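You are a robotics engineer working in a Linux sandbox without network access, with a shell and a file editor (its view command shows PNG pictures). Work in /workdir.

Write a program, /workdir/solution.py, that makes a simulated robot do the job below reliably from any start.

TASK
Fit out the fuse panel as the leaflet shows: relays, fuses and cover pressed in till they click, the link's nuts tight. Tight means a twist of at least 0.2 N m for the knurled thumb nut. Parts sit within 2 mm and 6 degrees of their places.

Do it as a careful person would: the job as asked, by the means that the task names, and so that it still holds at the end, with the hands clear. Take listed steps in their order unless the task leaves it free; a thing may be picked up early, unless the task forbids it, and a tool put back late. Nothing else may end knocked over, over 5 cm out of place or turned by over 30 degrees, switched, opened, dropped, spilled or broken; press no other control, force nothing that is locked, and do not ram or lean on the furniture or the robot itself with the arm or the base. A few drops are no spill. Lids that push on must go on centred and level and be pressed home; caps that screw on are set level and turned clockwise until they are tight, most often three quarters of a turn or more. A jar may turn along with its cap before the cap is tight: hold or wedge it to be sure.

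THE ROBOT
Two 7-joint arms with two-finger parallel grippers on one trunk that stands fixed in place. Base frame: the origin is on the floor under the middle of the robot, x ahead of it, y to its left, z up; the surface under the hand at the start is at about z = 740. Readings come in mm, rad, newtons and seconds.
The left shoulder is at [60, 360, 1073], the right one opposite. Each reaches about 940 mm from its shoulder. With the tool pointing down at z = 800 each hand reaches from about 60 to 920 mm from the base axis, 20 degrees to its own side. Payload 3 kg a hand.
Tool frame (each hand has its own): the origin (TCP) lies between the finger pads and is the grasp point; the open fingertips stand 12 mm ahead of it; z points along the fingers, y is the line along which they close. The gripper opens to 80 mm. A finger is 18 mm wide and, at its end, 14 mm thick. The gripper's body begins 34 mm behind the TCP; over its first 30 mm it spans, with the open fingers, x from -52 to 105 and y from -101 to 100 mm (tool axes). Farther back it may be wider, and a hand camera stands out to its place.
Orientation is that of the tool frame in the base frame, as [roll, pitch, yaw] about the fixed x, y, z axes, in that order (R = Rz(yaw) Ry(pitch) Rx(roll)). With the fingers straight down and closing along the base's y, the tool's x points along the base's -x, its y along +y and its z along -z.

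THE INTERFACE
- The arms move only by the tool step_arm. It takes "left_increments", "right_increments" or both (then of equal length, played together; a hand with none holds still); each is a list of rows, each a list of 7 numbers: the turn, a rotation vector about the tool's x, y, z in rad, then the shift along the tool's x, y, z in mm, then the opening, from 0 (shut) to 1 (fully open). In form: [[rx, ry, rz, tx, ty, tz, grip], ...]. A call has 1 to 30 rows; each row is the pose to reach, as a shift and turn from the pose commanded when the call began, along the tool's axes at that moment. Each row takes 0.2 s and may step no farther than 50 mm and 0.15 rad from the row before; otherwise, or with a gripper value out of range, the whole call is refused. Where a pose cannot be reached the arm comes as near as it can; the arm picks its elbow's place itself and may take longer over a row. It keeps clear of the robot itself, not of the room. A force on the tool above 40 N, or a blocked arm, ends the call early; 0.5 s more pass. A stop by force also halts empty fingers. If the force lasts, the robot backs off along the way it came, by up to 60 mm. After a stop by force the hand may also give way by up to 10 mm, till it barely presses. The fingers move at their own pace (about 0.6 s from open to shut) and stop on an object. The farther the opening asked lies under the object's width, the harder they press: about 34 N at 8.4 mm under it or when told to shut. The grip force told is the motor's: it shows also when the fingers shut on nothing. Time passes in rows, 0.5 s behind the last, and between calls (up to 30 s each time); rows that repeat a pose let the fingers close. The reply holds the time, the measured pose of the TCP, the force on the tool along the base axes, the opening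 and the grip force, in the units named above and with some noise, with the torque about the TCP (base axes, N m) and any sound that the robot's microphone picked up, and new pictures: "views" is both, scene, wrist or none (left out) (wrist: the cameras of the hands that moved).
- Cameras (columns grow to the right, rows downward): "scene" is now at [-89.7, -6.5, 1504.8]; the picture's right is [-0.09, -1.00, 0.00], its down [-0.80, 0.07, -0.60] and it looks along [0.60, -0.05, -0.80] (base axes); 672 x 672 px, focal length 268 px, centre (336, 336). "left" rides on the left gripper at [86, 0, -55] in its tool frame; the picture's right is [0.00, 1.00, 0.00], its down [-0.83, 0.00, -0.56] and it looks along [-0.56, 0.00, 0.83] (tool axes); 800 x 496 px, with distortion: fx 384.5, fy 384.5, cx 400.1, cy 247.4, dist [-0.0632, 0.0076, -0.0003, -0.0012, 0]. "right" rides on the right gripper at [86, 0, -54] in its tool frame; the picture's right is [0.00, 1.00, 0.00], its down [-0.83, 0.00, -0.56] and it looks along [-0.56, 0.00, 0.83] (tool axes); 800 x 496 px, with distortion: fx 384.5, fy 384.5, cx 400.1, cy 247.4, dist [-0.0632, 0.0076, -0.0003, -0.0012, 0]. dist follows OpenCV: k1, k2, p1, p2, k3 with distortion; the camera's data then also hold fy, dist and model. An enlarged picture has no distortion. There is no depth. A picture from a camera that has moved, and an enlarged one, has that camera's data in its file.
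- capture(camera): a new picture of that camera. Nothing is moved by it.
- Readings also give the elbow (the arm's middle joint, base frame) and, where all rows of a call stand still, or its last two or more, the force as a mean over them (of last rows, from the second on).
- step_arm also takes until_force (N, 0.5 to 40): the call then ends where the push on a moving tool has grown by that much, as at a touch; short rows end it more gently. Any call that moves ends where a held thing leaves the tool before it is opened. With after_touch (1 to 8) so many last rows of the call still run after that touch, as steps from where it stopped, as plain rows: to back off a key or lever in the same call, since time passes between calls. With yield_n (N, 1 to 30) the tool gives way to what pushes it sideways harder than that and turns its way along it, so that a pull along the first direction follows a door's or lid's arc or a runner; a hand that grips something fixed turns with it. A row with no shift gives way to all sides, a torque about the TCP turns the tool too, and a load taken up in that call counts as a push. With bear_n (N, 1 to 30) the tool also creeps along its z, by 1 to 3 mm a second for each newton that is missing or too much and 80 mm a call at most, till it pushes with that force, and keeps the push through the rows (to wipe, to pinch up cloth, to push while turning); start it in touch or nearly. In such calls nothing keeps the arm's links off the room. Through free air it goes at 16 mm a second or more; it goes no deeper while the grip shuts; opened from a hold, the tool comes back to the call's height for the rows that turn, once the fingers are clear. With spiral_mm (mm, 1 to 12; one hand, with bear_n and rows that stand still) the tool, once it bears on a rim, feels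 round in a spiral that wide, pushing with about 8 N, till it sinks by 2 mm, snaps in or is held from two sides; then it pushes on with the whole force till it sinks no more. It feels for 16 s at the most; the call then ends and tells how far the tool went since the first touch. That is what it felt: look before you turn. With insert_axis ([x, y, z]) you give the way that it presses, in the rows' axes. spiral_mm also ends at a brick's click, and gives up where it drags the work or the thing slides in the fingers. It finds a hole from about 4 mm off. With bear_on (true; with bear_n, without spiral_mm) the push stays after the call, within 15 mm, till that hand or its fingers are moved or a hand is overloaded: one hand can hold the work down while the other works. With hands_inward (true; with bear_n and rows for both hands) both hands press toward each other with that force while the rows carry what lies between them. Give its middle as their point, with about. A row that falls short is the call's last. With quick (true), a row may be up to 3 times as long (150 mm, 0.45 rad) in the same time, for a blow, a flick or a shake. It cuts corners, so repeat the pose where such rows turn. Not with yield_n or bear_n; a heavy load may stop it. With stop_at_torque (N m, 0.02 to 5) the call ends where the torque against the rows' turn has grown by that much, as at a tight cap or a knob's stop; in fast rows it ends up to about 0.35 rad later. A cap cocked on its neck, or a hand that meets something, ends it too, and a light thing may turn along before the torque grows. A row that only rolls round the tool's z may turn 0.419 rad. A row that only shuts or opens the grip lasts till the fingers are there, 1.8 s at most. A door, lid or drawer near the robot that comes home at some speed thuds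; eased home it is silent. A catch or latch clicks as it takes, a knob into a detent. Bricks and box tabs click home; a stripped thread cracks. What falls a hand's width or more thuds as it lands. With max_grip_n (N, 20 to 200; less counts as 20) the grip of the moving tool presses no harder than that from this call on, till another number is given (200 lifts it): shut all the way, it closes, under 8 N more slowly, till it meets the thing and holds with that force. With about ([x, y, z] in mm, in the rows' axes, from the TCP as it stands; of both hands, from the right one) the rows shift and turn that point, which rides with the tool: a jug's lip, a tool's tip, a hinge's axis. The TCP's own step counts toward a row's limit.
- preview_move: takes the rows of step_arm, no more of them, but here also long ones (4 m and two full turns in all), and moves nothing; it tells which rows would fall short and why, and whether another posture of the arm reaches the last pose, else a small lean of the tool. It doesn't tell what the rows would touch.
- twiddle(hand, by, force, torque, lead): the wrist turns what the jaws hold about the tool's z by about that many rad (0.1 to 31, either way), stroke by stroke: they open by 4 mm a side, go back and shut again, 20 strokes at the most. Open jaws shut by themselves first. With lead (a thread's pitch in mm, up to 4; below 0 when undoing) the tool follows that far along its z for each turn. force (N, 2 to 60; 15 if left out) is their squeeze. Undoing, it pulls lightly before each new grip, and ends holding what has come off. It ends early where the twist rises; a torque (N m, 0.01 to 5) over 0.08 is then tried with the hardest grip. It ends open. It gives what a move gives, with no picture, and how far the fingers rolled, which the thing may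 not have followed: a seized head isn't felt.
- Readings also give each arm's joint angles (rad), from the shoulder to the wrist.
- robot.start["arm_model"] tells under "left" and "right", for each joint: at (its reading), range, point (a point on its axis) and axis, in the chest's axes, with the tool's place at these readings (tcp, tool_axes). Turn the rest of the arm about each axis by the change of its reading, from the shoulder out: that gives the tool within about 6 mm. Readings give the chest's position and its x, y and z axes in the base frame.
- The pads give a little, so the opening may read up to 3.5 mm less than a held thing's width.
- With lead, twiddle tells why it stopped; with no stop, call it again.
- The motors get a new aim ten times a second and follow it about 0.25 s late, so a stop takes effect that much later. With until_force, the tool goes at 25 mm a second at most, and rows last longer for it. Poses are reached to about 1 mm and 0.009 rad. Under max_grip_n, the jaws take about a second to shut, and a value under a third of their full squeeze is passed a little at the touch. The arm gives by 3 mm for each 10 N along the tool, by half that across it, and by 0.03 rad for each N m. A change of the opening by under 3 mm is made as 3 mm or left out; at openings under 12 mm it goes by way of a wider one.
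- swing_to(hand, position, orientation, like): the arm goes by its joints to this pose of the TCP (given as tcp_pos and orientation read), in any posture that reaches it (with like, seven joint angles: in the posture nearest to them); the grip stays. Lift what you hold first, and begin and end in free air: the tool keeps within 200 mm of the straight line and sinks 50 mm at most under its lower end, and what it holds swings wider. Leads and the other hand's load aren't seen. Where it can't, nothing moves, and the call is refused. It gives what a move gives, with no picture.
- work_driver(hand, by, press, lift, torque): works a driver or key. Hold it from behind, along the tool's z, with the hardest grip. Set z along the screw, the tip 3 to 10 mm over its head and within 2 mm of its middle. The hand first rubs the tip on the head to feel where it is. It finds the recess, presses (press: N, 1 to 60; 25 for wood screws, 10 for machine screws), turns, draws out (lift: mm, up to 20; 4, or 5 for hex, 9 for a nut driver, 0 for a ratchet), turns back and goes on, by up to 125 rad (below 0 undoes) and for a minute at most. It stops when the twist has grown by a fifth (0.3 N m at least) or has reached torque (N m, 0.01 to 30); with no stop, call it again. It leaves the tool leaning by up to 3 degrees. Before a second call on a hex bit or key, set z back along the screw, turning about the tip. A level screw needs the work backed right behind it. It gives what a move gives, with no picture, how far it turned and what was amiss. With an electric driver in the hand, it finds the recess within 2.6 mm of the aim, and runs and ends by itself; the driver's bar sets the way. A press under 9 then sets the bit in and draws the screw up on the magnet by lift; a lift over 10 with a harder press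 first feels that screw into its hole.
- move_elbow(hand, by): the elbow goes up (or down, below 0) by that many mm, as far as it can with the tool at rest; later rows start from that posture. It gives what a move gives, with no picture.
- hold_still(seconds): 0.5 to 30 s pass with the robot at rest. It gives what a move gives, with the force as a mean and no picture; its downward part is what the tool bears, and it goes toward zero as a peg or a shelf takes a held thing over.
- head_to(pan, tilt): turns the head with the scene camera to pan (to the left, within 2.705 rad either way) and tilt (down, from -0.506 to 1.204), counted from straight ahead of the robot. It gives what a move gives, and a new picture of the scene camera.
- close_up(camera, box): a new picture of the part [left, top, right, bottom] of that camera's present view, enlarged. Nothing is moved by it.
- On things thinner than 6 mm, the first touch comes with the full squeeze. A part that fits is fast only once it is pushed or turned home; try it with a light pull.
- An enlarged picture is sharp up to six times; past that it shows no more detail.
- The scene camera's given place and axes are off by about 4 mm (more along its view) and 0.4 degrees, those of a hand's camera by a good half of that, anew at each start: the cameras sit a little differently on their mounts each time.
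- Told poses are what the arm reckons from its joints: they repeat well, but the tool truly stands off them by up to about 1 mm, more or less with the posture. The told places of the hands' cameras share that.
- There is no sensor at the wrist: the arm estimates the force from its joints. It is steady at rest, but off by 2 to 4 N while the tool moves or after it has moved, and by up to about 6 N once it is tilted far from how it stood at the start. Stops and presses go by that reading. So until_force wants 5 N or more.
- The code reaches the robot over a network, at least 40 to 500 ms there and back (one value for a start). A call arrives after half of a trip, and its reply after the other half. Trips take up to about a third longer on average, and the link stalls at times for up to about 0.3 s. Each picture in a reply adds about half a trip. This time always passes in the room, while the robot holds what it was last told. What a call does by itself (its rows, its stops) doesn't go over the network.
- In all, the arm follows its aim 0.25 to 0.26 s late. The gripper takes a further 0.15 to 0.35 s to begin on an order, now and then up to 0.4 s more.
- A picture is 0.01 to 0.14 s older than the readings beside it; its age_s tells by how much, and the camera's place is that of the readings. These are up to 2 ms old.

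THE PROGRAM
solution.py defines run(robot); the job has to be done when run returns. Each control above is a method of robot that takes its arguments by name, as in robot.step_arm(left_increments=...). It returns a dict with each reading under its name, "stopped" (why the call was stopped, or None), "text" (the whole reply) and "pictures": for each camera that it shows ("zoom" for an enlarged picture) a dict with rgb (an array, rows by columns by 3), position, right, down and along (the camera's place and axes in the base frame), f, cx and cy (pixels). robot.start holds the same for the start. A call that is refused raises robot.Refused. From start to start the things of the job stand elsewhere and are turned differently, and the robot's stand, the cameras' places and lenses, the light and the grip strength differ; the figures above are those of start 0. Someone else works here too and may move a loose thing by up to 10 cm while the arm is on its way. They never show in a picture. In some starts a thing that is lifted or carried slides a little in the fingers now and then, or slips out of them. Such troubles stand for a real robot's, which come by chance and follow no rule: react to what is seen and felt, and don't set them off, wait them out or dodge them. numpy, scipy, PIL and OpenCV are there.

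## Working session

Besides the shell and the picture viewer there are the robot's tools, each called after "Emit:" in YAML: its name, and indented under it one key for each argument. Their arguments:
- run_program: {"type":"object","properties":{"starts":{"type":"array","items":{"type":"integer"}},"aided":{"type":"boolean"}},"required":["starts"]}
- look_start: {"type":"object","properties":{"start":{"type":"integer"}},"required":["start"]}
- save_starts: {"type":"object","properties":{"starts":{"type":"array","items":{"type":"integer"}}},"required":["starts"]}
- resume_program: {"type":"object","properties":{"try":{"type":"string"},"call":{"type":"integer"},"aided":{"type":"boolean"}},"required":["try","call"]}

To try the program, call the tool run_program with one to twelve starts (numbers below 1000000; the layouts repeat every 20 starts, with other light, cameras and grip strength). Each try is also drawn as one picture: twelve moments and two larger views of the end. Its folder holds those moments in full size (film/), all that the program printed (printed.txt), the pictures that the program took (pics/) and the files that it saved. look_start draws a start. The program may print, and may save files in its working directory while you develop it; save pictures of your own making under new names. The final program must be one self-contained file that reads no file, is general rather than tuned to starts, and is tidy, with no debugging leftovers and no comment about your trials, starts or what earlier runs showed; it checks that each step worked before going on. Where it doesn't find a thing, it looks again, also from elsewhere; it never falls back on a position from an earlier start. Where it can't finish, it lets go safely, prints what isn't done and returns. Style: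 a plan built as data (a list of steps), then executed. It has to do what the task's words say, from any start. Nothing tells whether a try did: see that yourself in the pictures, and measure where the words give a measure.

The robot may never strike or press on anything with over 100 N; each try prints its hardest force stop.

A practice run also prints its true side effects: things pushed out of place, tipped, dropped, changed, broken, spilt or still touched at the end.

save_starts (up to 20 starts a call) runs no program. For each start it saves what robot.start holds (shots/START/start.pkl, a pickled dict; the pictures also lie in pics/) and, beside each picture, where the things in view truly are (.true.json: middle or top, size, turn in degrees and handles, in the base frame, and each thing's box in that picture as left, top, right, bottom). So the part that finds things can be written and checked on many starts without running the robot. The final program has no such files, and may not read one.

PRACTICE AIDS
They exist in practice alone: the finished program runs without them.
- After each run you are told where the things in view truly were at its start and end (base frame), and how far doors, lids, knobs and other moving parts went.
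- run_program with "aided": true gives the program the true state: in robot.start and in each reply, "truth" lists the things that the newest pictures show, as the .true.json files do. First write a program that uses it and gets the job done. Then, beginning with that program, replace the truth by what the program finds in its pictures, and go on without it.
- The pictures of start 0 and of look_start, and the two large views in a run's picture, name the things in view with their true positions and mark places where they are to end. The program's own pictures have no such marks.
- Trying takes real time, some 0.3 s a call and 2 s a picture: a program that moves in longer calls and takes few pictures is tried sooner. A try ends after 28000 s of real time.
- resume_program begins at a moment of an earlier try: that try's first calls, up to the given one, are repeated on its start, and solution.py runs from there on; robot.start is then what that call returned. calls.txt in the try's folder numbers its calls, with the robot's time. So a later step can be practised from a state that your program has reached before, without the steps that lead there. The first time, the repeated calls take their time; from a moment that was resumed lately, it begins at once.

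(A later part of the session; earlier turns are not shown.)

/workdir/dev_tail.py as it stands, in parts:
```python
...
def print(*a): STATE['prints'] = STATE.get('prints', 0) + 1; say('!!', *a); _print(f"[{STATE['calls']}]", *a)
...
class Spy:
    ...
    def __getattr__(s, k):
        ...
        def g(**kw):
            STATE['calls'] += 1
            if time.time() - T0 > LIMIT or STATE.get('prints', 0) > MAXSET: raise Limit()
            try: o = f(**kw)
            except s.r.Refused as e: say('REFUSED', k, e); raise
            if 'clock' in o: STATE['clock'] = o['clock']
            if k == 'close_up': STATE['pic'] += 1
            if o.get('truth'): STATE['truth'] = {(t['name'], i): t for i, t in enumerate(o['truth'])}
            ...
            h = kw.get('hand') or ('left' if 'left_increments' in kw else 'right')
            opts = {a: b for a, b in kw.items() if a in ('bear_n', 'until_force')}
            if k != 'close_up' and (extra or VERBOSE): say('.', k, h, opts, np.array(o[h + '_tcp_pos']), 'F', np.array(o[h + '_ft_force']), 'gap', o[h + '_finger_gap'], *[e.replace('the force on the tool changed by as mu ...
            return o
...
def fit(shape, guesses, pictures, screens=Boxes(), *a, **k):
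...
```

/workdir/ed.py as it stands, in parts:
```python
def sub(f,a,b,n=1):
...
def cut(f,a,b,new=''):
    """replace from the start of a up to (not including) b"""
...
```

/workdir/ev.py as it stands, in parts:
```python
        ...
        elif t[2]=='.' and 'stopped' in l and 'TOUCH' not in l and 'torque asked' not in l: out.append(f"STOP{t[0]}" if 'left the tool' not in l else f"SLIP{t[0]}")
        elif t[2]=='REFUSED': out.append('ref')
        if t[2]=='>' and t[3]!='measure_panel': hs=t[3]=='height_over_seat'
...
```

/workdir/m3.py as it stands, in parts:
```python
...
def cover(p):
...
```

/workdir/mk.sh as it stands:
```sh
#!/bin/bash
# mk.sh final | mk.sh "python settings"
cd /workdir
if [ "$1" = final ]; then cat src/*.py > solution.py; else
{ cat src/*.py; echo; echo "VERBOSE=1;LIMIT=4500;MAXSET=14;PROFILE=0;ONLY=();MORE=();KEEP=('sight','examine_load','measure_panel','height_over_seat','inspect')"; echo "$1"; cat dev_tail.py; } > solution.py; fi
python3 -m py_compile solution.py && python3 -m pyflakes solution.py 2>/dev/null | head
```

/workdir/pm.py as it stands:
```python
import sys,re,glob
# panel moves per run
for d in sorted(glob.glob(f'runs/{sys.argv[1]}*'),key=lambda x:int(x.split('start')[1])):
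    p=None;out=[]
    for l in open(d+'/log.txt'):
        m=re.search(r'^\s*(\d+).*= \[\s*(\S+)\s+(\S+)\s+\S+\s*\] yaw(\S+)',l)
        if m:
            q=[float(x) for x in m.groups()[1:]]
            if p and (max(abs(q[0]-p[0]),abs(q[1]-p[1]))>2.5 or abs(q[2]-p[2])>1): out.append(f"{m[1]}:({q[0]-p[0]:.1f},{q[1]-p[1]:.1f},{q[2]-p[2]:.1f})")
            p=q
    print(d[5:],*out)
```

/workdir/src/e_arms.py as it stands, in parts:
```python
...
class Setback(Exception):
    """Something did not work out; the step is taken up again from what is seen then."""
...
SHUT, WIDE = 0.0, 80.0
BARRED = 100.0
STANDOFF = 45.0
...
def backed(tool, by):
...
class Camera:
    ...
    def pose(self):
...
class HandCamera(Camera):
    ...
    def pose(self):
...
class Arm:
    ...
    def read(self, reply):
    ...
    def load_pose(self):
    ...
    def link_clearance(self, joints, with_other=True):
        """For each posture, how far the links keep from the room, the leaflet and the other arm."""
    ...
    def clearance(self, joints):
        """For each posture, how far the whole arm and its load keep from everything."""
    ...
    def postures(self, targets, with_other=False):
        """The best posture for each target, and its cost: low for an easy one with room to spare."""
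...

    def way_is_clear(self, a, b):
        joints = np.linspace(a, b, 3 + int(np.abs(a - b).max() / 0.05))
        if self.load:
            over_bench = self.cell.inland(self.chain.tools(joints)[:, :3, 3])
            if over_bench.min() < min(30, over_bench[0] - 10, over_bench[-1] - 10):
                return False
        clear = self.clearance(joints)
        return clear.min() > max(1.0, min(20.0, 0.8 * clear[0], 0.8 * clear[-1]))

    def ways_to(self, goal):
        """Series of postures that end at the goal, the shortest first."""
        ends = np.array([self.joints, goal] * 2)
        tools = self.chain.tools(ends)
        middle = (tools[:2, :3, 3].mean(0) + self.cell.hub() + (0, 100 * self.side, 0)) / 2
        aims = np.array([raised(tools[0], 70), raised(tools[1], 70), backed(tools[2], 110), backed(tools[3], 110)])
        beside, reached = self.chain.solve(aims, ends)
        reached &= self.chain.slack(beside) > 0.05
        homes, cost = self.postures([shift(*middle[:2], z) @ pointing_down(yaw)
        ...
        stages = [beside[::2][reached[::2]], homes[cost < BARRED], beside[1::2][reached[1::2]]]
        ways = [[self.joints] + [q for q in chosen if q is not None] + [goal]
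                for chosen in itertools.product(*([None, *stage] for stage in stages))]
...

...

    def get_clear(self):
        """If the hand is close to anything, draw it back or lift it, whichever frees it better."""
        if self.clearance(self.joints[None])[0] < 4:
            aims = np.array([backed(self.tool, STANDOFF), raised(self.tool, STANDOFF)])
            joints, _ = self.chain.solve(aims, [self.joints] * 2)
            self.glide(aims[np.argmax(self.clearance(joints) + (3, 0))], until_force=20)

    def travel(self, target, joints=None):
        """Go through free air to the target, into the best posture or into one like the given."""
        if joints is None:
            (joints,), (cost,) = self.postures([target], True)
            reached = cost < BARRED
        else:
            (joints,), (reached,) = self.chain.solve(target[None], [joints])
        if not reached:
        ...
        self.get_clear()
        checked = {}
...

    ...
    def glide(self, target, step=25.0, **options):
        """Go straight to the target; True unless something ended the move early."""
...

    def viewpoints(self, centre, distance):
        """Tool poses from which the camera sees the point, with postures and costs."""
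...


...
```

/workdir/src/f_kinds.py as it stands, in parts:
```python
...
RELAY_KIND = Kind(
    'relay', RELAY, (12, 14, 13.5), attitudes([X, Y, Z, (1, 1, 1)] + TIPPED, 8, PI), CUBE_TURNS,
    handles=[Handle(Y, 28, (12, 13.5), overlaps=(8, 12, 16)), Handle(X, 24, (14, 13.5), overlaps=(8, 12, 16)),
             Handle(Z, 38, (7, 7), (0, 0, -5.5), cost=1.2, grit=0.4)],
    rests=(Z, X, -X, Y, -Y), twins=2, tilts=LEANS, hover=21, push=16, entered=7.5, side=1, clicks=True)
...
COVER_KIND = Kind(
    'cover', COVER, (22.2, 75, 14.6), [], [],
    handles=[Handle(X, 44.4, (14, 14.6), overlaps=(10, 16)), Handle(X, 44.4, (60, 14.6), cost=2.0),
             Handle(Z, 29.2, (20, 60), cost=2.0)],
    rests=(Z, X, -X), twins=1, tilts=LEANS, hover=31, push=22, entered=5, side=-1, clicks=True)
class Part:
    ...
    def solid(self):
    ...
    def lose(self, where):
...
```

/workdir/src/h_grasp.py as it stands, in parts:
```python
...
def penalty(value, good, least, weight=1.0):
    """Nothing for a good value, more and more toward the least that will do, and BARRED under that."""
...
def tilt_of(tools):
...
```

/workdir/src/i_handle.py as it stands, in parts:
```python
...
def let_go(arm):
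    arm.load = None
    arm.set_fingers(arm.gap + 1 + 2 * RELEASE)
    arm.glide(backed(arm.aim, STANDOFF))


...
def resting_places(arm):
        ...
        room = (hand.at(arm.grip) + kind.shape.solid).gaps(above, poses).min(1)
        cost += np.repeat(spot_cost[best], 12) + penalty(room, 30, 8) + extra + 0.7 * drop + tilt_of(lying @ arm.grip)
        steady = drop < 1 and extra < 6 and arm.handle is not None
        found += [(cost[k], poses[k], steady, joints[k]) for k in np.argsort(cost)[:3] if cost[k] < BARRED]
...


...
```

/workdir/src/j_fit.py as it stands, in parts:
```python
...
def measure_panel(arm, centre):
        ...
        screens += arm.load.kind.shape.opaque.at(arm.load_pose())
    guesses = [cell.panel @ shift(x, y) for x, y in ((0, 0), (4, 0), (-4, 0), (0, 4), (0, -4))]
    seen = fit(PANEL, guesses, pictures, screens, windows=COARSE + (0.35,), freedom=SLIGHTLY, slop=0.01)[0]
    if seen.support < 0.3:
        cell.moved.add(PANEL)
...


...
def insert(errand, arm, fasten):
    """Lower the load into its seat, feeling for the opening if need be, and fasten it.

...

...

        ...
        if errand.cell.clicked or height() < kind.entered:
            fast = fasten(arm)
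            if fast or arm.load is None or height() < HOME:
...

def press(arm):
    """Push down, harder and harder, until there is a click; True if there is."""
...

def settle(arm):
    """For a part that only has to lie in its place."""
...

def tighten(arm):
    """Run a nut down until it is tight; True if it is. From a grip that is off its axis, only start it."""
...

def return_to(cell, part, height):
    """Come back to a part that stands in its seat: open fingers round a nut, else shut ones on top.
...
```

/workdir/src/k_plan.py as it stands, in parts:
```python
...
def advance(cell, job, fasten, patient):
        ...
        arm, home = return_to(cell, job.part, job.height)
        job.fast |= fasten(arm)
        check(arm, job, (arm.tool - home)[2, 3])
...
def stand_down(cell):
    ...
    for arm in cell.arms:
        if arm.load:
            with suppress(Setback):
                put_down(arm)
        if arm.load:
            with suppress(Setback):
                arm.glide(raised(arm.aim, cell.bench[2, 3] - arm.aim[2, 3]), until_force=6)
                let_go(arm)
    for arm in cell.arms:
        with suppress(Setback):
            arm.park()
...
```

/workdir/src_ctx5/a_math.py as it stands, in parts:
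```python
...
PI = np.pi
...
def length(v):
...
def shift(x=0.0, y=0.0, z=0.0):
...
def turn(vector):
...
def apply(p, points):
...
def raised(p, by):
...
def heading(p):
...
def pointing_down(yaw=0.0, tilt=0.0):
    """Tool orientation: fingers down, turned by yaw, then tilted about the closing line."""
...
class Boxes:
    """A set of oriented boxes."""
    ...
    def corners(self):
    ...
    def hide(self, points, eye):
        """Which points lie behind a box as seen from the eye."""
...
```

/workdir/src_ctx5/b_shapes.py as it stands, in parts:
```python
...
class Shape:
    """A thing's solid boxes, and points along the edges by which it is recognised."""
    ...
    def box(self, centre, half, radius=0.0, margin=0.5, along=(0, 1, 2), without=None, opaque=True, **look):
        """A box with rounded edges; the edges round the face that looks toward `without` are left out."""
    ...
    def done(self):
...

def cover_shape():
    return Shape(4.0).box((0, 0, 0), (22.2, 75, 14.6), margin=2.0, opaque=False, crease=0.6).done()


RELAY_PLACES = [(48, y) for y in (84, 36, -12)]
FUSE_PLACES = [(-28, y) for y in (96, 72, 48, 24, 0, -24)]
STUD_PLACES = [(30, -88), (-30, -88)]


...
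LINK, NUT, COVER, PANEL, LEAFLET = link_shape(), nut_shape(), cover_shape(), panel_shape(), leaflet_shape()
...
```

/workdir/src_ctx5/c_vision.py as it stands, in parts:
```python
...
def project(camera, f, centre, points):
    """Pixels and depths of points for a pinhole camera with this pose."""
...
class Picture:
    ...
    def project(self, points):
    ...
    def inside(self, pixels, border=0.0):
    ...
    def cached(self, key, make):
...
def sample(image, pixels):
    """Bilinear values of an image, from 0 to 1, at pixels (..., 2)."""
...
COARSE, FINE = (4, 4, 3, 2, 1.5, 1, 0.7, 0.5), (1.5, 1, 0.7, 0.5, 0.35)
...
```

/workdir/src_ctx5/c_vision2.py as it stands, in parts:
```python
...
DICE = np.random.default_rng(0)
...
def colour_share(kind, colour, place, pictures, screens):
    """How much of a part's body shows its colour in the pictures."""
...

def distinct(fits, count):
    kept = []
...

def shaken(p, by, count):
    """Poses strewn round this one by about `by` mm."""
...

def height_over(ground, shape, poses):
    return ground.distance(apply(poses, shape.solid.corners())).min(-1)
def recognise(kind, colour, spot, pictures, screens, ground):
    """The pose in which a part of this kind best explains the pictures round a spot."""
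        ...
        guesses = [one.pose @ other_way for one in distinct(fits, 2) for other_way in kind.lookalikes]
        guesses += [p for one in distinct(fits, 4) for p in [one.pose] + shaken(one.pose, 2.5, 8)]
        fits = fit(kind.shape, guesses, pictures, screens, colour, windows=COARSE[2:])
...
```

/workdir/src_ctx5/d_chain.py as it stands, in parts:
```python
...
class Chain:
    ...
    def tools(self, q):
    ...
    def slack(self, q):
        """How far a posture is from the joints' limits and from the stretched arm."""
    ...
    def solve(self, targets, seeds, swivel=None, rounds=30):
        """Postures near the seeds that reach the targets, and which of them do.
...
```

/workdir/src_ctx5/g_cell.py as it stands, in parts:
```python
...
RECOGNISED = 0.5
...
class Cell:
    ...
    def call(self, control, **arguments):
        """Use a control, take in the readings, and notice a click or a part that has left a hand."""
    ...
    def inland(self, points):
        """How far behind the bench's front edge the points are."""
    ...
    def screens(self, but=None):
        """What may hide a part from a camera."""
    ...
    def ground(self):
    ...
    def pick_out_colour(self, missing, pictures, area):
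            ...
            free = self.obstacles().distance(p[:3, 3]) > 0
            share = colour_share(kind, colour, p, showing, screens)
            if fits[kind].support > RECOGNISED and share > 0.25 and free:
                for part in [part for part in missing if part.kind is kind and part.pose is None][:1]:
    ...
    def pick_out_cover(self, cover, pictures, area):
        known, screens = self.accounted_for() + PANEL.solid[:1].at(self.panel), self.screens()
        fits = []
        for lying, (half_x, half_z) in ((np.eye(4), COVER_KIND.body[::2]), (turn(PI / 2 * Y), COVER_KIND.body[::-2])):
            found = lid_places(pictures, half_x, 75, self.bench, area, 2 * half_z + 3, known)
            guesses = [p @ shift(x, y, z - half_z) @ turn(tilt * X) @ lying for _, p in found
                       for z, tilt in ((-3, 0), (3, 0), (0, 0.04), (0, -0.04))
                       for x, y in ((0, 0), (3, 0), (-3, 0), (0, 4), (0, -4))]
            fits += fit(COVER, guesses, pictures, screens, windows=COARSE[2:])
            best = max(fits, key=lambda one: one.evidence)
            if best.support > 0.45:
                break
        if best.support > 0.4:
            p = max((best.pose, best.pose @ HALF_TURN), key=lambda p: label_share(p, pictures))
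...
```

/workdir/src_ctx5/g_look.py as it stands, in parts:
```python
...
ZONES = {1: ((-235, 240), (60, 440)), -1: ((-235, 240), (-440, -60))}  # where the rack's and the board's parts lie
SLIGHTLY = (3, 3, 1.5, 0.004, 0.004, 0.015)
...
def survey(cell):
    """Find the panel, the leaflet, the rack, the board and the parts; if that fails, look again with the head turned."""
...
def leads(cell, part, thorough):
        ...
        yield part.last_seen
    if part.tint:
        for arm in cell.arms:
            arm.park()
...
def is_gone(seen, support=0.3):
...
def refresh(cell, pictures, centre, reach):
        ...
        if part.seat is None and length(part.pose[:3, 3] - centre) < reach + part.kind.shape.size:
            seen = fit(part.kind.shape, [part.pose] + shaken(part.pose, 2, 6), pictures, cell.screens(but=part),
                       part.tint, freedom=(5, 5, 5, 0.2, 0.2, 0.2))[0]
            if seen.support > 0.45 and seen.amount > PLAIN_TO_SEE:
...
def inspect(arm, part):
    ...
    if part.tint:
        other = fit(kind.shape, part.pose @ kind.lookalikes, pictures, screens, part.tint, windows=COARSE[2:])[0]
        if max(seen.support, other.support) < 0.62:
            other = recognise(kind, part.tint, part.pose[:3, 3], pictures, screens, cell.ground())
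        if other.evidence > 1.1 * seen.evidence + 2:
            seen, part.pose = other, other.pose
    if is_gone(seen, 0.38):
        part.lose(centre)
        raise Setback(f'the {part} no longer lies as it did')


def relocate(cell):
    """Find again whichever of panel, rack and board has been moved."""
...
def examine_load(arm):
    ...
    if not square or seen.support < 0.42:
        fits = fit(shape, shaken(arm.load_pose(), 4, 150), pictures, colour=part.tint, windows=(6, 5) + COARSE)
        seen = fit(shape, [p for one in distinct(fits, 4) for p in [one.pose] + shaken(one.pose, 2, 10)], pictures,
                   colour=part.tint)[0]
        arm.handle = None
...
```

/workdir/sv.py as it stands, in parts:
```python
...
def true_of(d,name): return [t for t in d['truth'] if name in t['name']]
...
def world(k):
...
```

```bash
cd /workdir && cat > /tmp/e2.py <<'EOF'
import sys; sys.path.insert(0,'/workdir')
from ed import *
B='src/b_shapes.py'
cut(B,"def cover_shape():","RELAY_PLACES =",'''def cover_shape():
    """Only its ends tell where it is lengthwise, so they count for more."""
    shape = Shape(2.5).box((0, 0, 0), (22.2, 75, 14.6), margin=2.0, along=(0, 2), opaque=False, crease=0.6)
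    shape.spacing, shape.solid = 8.0, Boxes()
    return shape.box((0, 0, 0), (22.2, 75, 14.6), margin=2.0, along=(1,), opaque=False, crease=0.6).done()


''')
V='src/c_vision2.py'
sub(V,"def distinct(fits, count):",'''def has_colour(kind, colour, place, pictures, screens):
    """The black relay is told from the grey one by its uppermost face, which is not in the shade."""
    if kind is not RELAY_KIND or colour not in ('black', 'grey'):
        return colour_share(kind, colour, place, pictures, screens) > 0.25
    up = np.argmax(np.abs(place[2, :3]))
    face = np.insert(list(itertools.product(np.linspace(-0.8, 0.8, 7), repeat=2)), up, np.sign(place[2, up]), axis=1)
    points, shades = apply(place, face * kind.body), []
    for picture in pictures:
        pixels = picture.project(points)[0]
        seen = picture.inside(pixels) & ~(screens + picture.robot_boxes).hide(points, picture.pose[:3, 3])
        shades += list(2 * sample(picture.cached('colours', picture.colours)[2], pixels[seen]))
    return len(shades) > 0 and (np.percentile(shades, 40) < 0.53) == (colour == 'black')


def distinct(fits, count):''')
cut(V,"def shaken(p, by, count):","def height_over(",'''def shaken(shape, p, by, count):
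    """Poses strewn round this one by about `by` mm."""
    sixes = DICE.normal(size=(count, 6)) * by * np.repeat([1, min(0.08, 2 / shape.size)], 3)
    return [shift(*six[:3]) @ p @ turn(six[3:]) for six in sixes]


''')
sub(V,"shaken(one.pose, 2.5, 8)","shaken(kind.shape, one.pose, 2.5, 8)")
C='src/g_cell.py'
sub(C,'''            share = colour_share(kind, colour, p, showing, screens)
            if fits[kind].support > RECOGNISED and share > 0.25 and free:''','''            if fits[kind].support > RECOGNISED and free and has_colour(kind, colour, p, showing, screens):''')
sub(C,'''            best = max(fits, key=lambda one: one.evidence)
''','''            best = max(fits, key=lambda one: one.evidence)
            fits += fit(COVER, best.pose @ COVER_KIND.lookalikes, pictures, screens, windows=COARSE[2:])
            best = max(fits, key=lambda one: one.evidence)
''')
K='src/f_kinds.py'
sub(K,"'cover', COVER, (22.2, 75, 14.6), [], [],","'cover', COVER, (22.2, 75, 14.6), [], shift(y=np.arange(-60, 61, 4)),")
L='src/g_look.py'
sub(L,"[part.pose] + shaken(part.pose, 2, 6), pictures, cell.screens(but=part),\n                       part.tint, freedom","[part.pose] + shaken(part.kind.shape, part.pose, 2, 8), pictures,\n                       cell.screens(but=part), part.tint, freedom")
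cut(L,"    if part.tint:\n        other = fit(","def relocate(",'''    other = fit(kind.shape, part.pose @ kind.lookalikes, pictures, screens, part.tint, windows=COARSE[2:])[0]
    if part.tint and max(seen.support, other.support) < 0.62:
        other = recognise(kind, part.tint, part.pose[:3, 3], pictures, screens, cell.ground())
    if other.evidence > 1.1 * seen.evidence + 2:
        seen, part.pose = other, other.pose
    if is_gone(seen, 0.38) or (kind is RELAY_KIND and not has_colour(kind, part.tint, seen.pose, pictures, screens)):
        part.lose(centre)
        raise Setback(f'the {part} no longer lies as it did')


''')
sub(L,"shaken(arm.load_pose(), 4, 150)","shaken(shape, arm.load_pose(), 4, 150)")
sub(L,"[one.pose] + shaken(one.pose, 2, 10)], pictures,\n                   colour=part.tint)[0]","[one.pose] + shaken(shape, one.pose, 2, 10)],\n                   pictures, colour=part.tint)[0]")

H='src/i_handle.py'
sub(H,'''        cost += np.repeat(spot_cost[best], 12) + penalty(room, 30, 8) + extra + 0.7 * drop + tilt_of(lying @ arm.grip)
''','''        cost += penalty(room, 30, 8) + penalty(cell.inland(apply(poses, kind.shape.solid.corners())).min(1), 45, 15)
        cost += np.repeat(spot_cost[best], 12) + extra + 0.7 * drop + tilt_of(lying @ arm.grip)
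''')

E='src/e_arms.py'
cut(E,"    def way_is_clear(self, a, b):","    def ways_to(",'''    def way_is_clear(self, a, b):
        """Whether the joints may run evenly from one posture to another; if the tool strayed far, they would not."""
        joints = np.linspace(a, b, 3 + int(np.abs(a - b).max() / 0.05))
        points = self.chain.tools(joints)[:, :3, 3]
        line = np.linspace(points[0], points[-1], len(points))
        if points[:, 2].min() < line[:, 2].min() - 42 or length(points[:, None] - line).min(1).max() > 185:
            return False
        if self.load:
            over_bench = self.cell.inland(points)
            if over_bench.min() < min(30, over_bench[0] - 10, over_bench[-1] - 10):
                return False
        clear = self.clearance(joints)
        if clear[0] < 1.5 and np.array_equal(a, self.joints):
            return clear[1:].min() > clear[0] + 1 and clear[2:].min() > 1
        return clear.min() > max(1.0, min(20.0, 0.8 * clear[0], 0.8 * clear[-1]))

''')
cut(E,"        aims = np.array([raised(tools[0], 70)","        ways = [[self.joints]",'''        aims = [raised(tools[0], 70), raised(tools[1], 70), backed(tools[2], 110), backed(tools[3], 110),
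                shift(*tools[:, :3, 3].mean(0)) @ pose(self.chain.tools(ends.mean(0))[0, :3, :3])]
        extra, reached = self.chain.solve(np.array(aims), np.r_[ends, [ends.mean(0)]])
        reached &= self.chain.slack(extra) > 0.05
        homes, cost = self.postures([shift(*middle[:2], z) @ pointing_down(yaw)
                                     for z, yaw in ((900, 0), (960, 1.5), (960, -1.5), (1040, 0))] + [self.parking], True)
        stages = [[extra[k] for k in which if reached[k]] for which in ((0, 2), (4,), (1, 3))]
        stages[1] += list(homes[cost < BARRED])
''')
cut(E,"    def get_clear(self):","    def travel(",'''    def get_clear(self):
        """If the hand or arm is close to anything, make the short straight move that frees it best."""
        now = self.clearance(self.joints[None])[0]
        if now < 4:
            aims = np.array([backed(self.tool, STANDOFF)] + [shift(*(STANDOFF * way)) @ self.tool for way in (Z, Y, -Y, -X)])
            clear = self.clearance(self.chain.solve(aims, [self.joints] * len(aims))[0])
            if self.link_clearance(self.joints[None])[0] > 4:
                clear = clear[:2]
            if clear.max() > now + 2:
                clear[0] += 3
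                self.glide(aims[clear.argmax()], until_force=20)

''')

J='src/j_fit.py'
cut(J,"    guesses = [cell.panel @ shift(x, y) for x, y in ((0, 0), (4, 0)","    if seen.support < 0.3:",'''    fits = []
    for offsets in ((0, 4), (8,), (12,)):
        guesses = [cell.panel @ shift(off * np.cos(a), off * np.sin(a))
                   for off in offsets for a in np.linspace(0, 2 * PI, max(off, 1), endpoint=False)]
        fits += fit(PANEL, guesses, pictures, screens, windows=COARSE + (0.35,), freedom=SLIGHTLY, slop=0.01)
        seen = max(fits, key=lambda one: one.evidence)
        if seen.support > 0.6:
            break
''')
sub(J,"fast = fasten(arm)","fast = fasten(arm, seat)")
sub(J,"def press(arm):","def press(arm, seat):")
sub(J,"def settle(arm):","def settle(arm, seat):")
sub(J,"def tighten(arm):","def tighten(arm, seat):")
cut(J,"    arm.load = None\n    for torque in","def return_to(",'''    if arm.load:
        arm.load = None
        arm.twiddle(2.5, 0.3)
        # Higher up, the opened fingers pass over the link's handle.
        arm.glide(raised(arm.tool, (seat - arm.tool)[2, 3] + 13))
    return any(arm.twiddle(13, torque) for torque in (0.3, 0.3, 0.3, 0.3, 0.26, 0.23))


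''')
sub(E,"    def viewpoints(self",'''    def twiddle(self, by, torque):
        """Screw down what is between the fingers, on a thread of 1 mm; True once that takes this torque."""
        reply = self.cell.call('twiddle', hand=self.name, by=by, force=15, torque=torque, lead=1.0)
        self.aim, self.opening = self.tool, min(self.gap, WIDE)
        return 'torque asked for' in (reply['stopped'] or '')

    def viewpoints(self''')
P='src/k_plan.py'
sub(P,"job.fast |= fasten(arm)","job.fast |= fasten(arm, job.part.pose)")
D='dev_tail.py'
sub(D,"            opts = {a: b","""            if k == 'swing_to' and np.abs(np.array(o[h + '_joint angles']) - kw['like']).max() > 0.08: extra.append(f"POSTURE {o[h + '_joint angles']} like {np.round(kw['like'], 2).tolist()}")
            opts = {a: b""")
sub('ev.py',"        elif t[2]=='REFUSED'","        elif 'POSTURE' in l: out.append(f'POS{t[0]}')\n        elif 'leant' in l: out.append(f'LEAN{t[0]}')\n        elif t[2]=='REFUSED'")
EOF
python3 /tmp/e2.py && ./mk.sh "" && grep -n "shaken(" src/*.py | cut -c1-120; grep -h REFUSED runs/020_*/log.txt | cut -c12-260 | sed 's/[0-9]\+/N/g' | sort | uniq -c | sort -rn | head -5
cat > t15.py <<'EOF'
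exec(open('sv.py').read())
for k in map(int,sys.argv[1:]):
    d=survey(k);c=world(k);cover=c.parts[12];cover.pose=None;c.moved=set();t=time.process_time();pics=d['right']+d['mid']
    c.pick_out_cover(cover,pics,ZONES[-1]);T=true_of(d,'cover')[0]
    if cover.pose is None: print(k,'MISSING');continue
    s=[fit(COVER,cover.pose@shift(y=y),pics,c.screens(but=cover),windows=COARSE[2:])[0].support for y in (0,-30,-10,10,30)]
    print(k,(cover.pose[:3,3]-T['centre']).round(1),round((np.degrees(heading(cover.pose))-90-T['yaw']+180)%360-180,1) if 'yaw' in T else list(T),np.round(s,2),f'{time.process_time()-t:.0f}s');sys.stdout.flush()
EOF
export OMP_NUM_THREADS=1 OPENBLAS_NUM_THREADS=1; python3 t15.py 0 1 2 3 4 5 6 7 8 9 & python3 t15.py 10 11 12 13 14 15 16 17 18 19; wait
```

```text
src/c_vision2.py:76:def shaken(shape, p, by, count):
src/c_vision2.py:95:        guesses += [p for one in distinct(fits, 4) for p in [one.pose] + shaken(kind.shape, one.pose
src/g_look.py:129:            seen = fit(part.kind.shape, [part.pose] + shaken(part.kind.shape, part.pose, 2, 8), pictur
src/g_look.py:192:        fits = fit(shape, shaken(shape, arm.load_pose(), 4, 150), pictures, colour=part.tint, windows=
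src/g_look.py:193:        seen = fit(shape, [p for one in distinct(fits, 4) for p in [one.pose] + shaken(shape, one.pose
     16      REFUSED swing_to it found no way there; nothing moved
0 [ 0.4  0.4 -2.4] 0.1 [0.79 0.33 0.42 0.32 0.31] 4s
10 [-0.4  0.5 -2.6] -0.2 [0.8  0.48 0.52 0.52 0.5 ] 5s
1 [ 1.   0.4 -1.7] 0.6 [0.8  0.39 0.51 0.42 0.35] 4s
11 [ 0.3  0.7 -2.7] -0.3 [0.72 0.38 0.45 0.43 0.36] 4s
2 [-0.   0.3 -3.1] -0.4 [0.74 0.36 0.38 0.49 0.35] 4s
12 [ 0.6  0.5 -2.6] 0.1 [0.74 0.43 0.48 0.53 0.45] 5s
3 [-0.5 -0.7 -2.5] 0.2 [0.75 0.27 0.34 0.34 0.31] 4s
13 [ 1.5 -0.5 -3. ] 0.2 [0.73 0.43 0.47 0.43 0.38] 4s
4 [ 0.2 -0.7 -0.9] -0.6 [0.81 0.38 0.44 0.45 0.4 ] 5s
14 [ 0.6  1.2 -2.2] 0.3 [0.76 0.34 0.42 0.39 0.36] 6s
5 [ 0.8  1.  -1.6] -0.1 [0.81 0.32 0.34 0.33 0.32] 4s
15 [ 1.2 -0.3 -3.1] 0.1 [0.78 0.46 0.54 0.48 0.44] 5s
6 [-0.6 -0.2 -1.7] -0.1 [0.65 0.31 0.38 0.34 0.32] 4s
16 [ 0.4 -1.1 -1.9] -0.2 [0.78 0.35 0.39 0.45 0.41] 4s
7 [ 0.6 -0.4 -2.1] -0.3 [0.72 0.41 0.48 0.47 0.43] 5s
17 [ 0.3  0.3 -1.8] -0.1 [0.8  0.42 0.46 0.46 0.42] 4s
8 [-0.4 -0.  -1.1] 0.2 [0.77 0.25 0.31 0.3  0.31] 4s
18 [ 1.   0.  -1.7] 0.1 [0.62 0.34 0.38 0.36 0.29] 4s
9 [ 0.3  0.3 -0.8] 0.3 [0.8  0.32 0.36 0.46 0.37] 4s
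19 [ 2.   0.6 -1. ] 0.1 [0.86 0.41 0.51 0.43 0.33] 4s
```

```bash
cd /workdir; ./mk.sh "LIMIT=5000;MAXSET=10"
```

```text
(no output)
```

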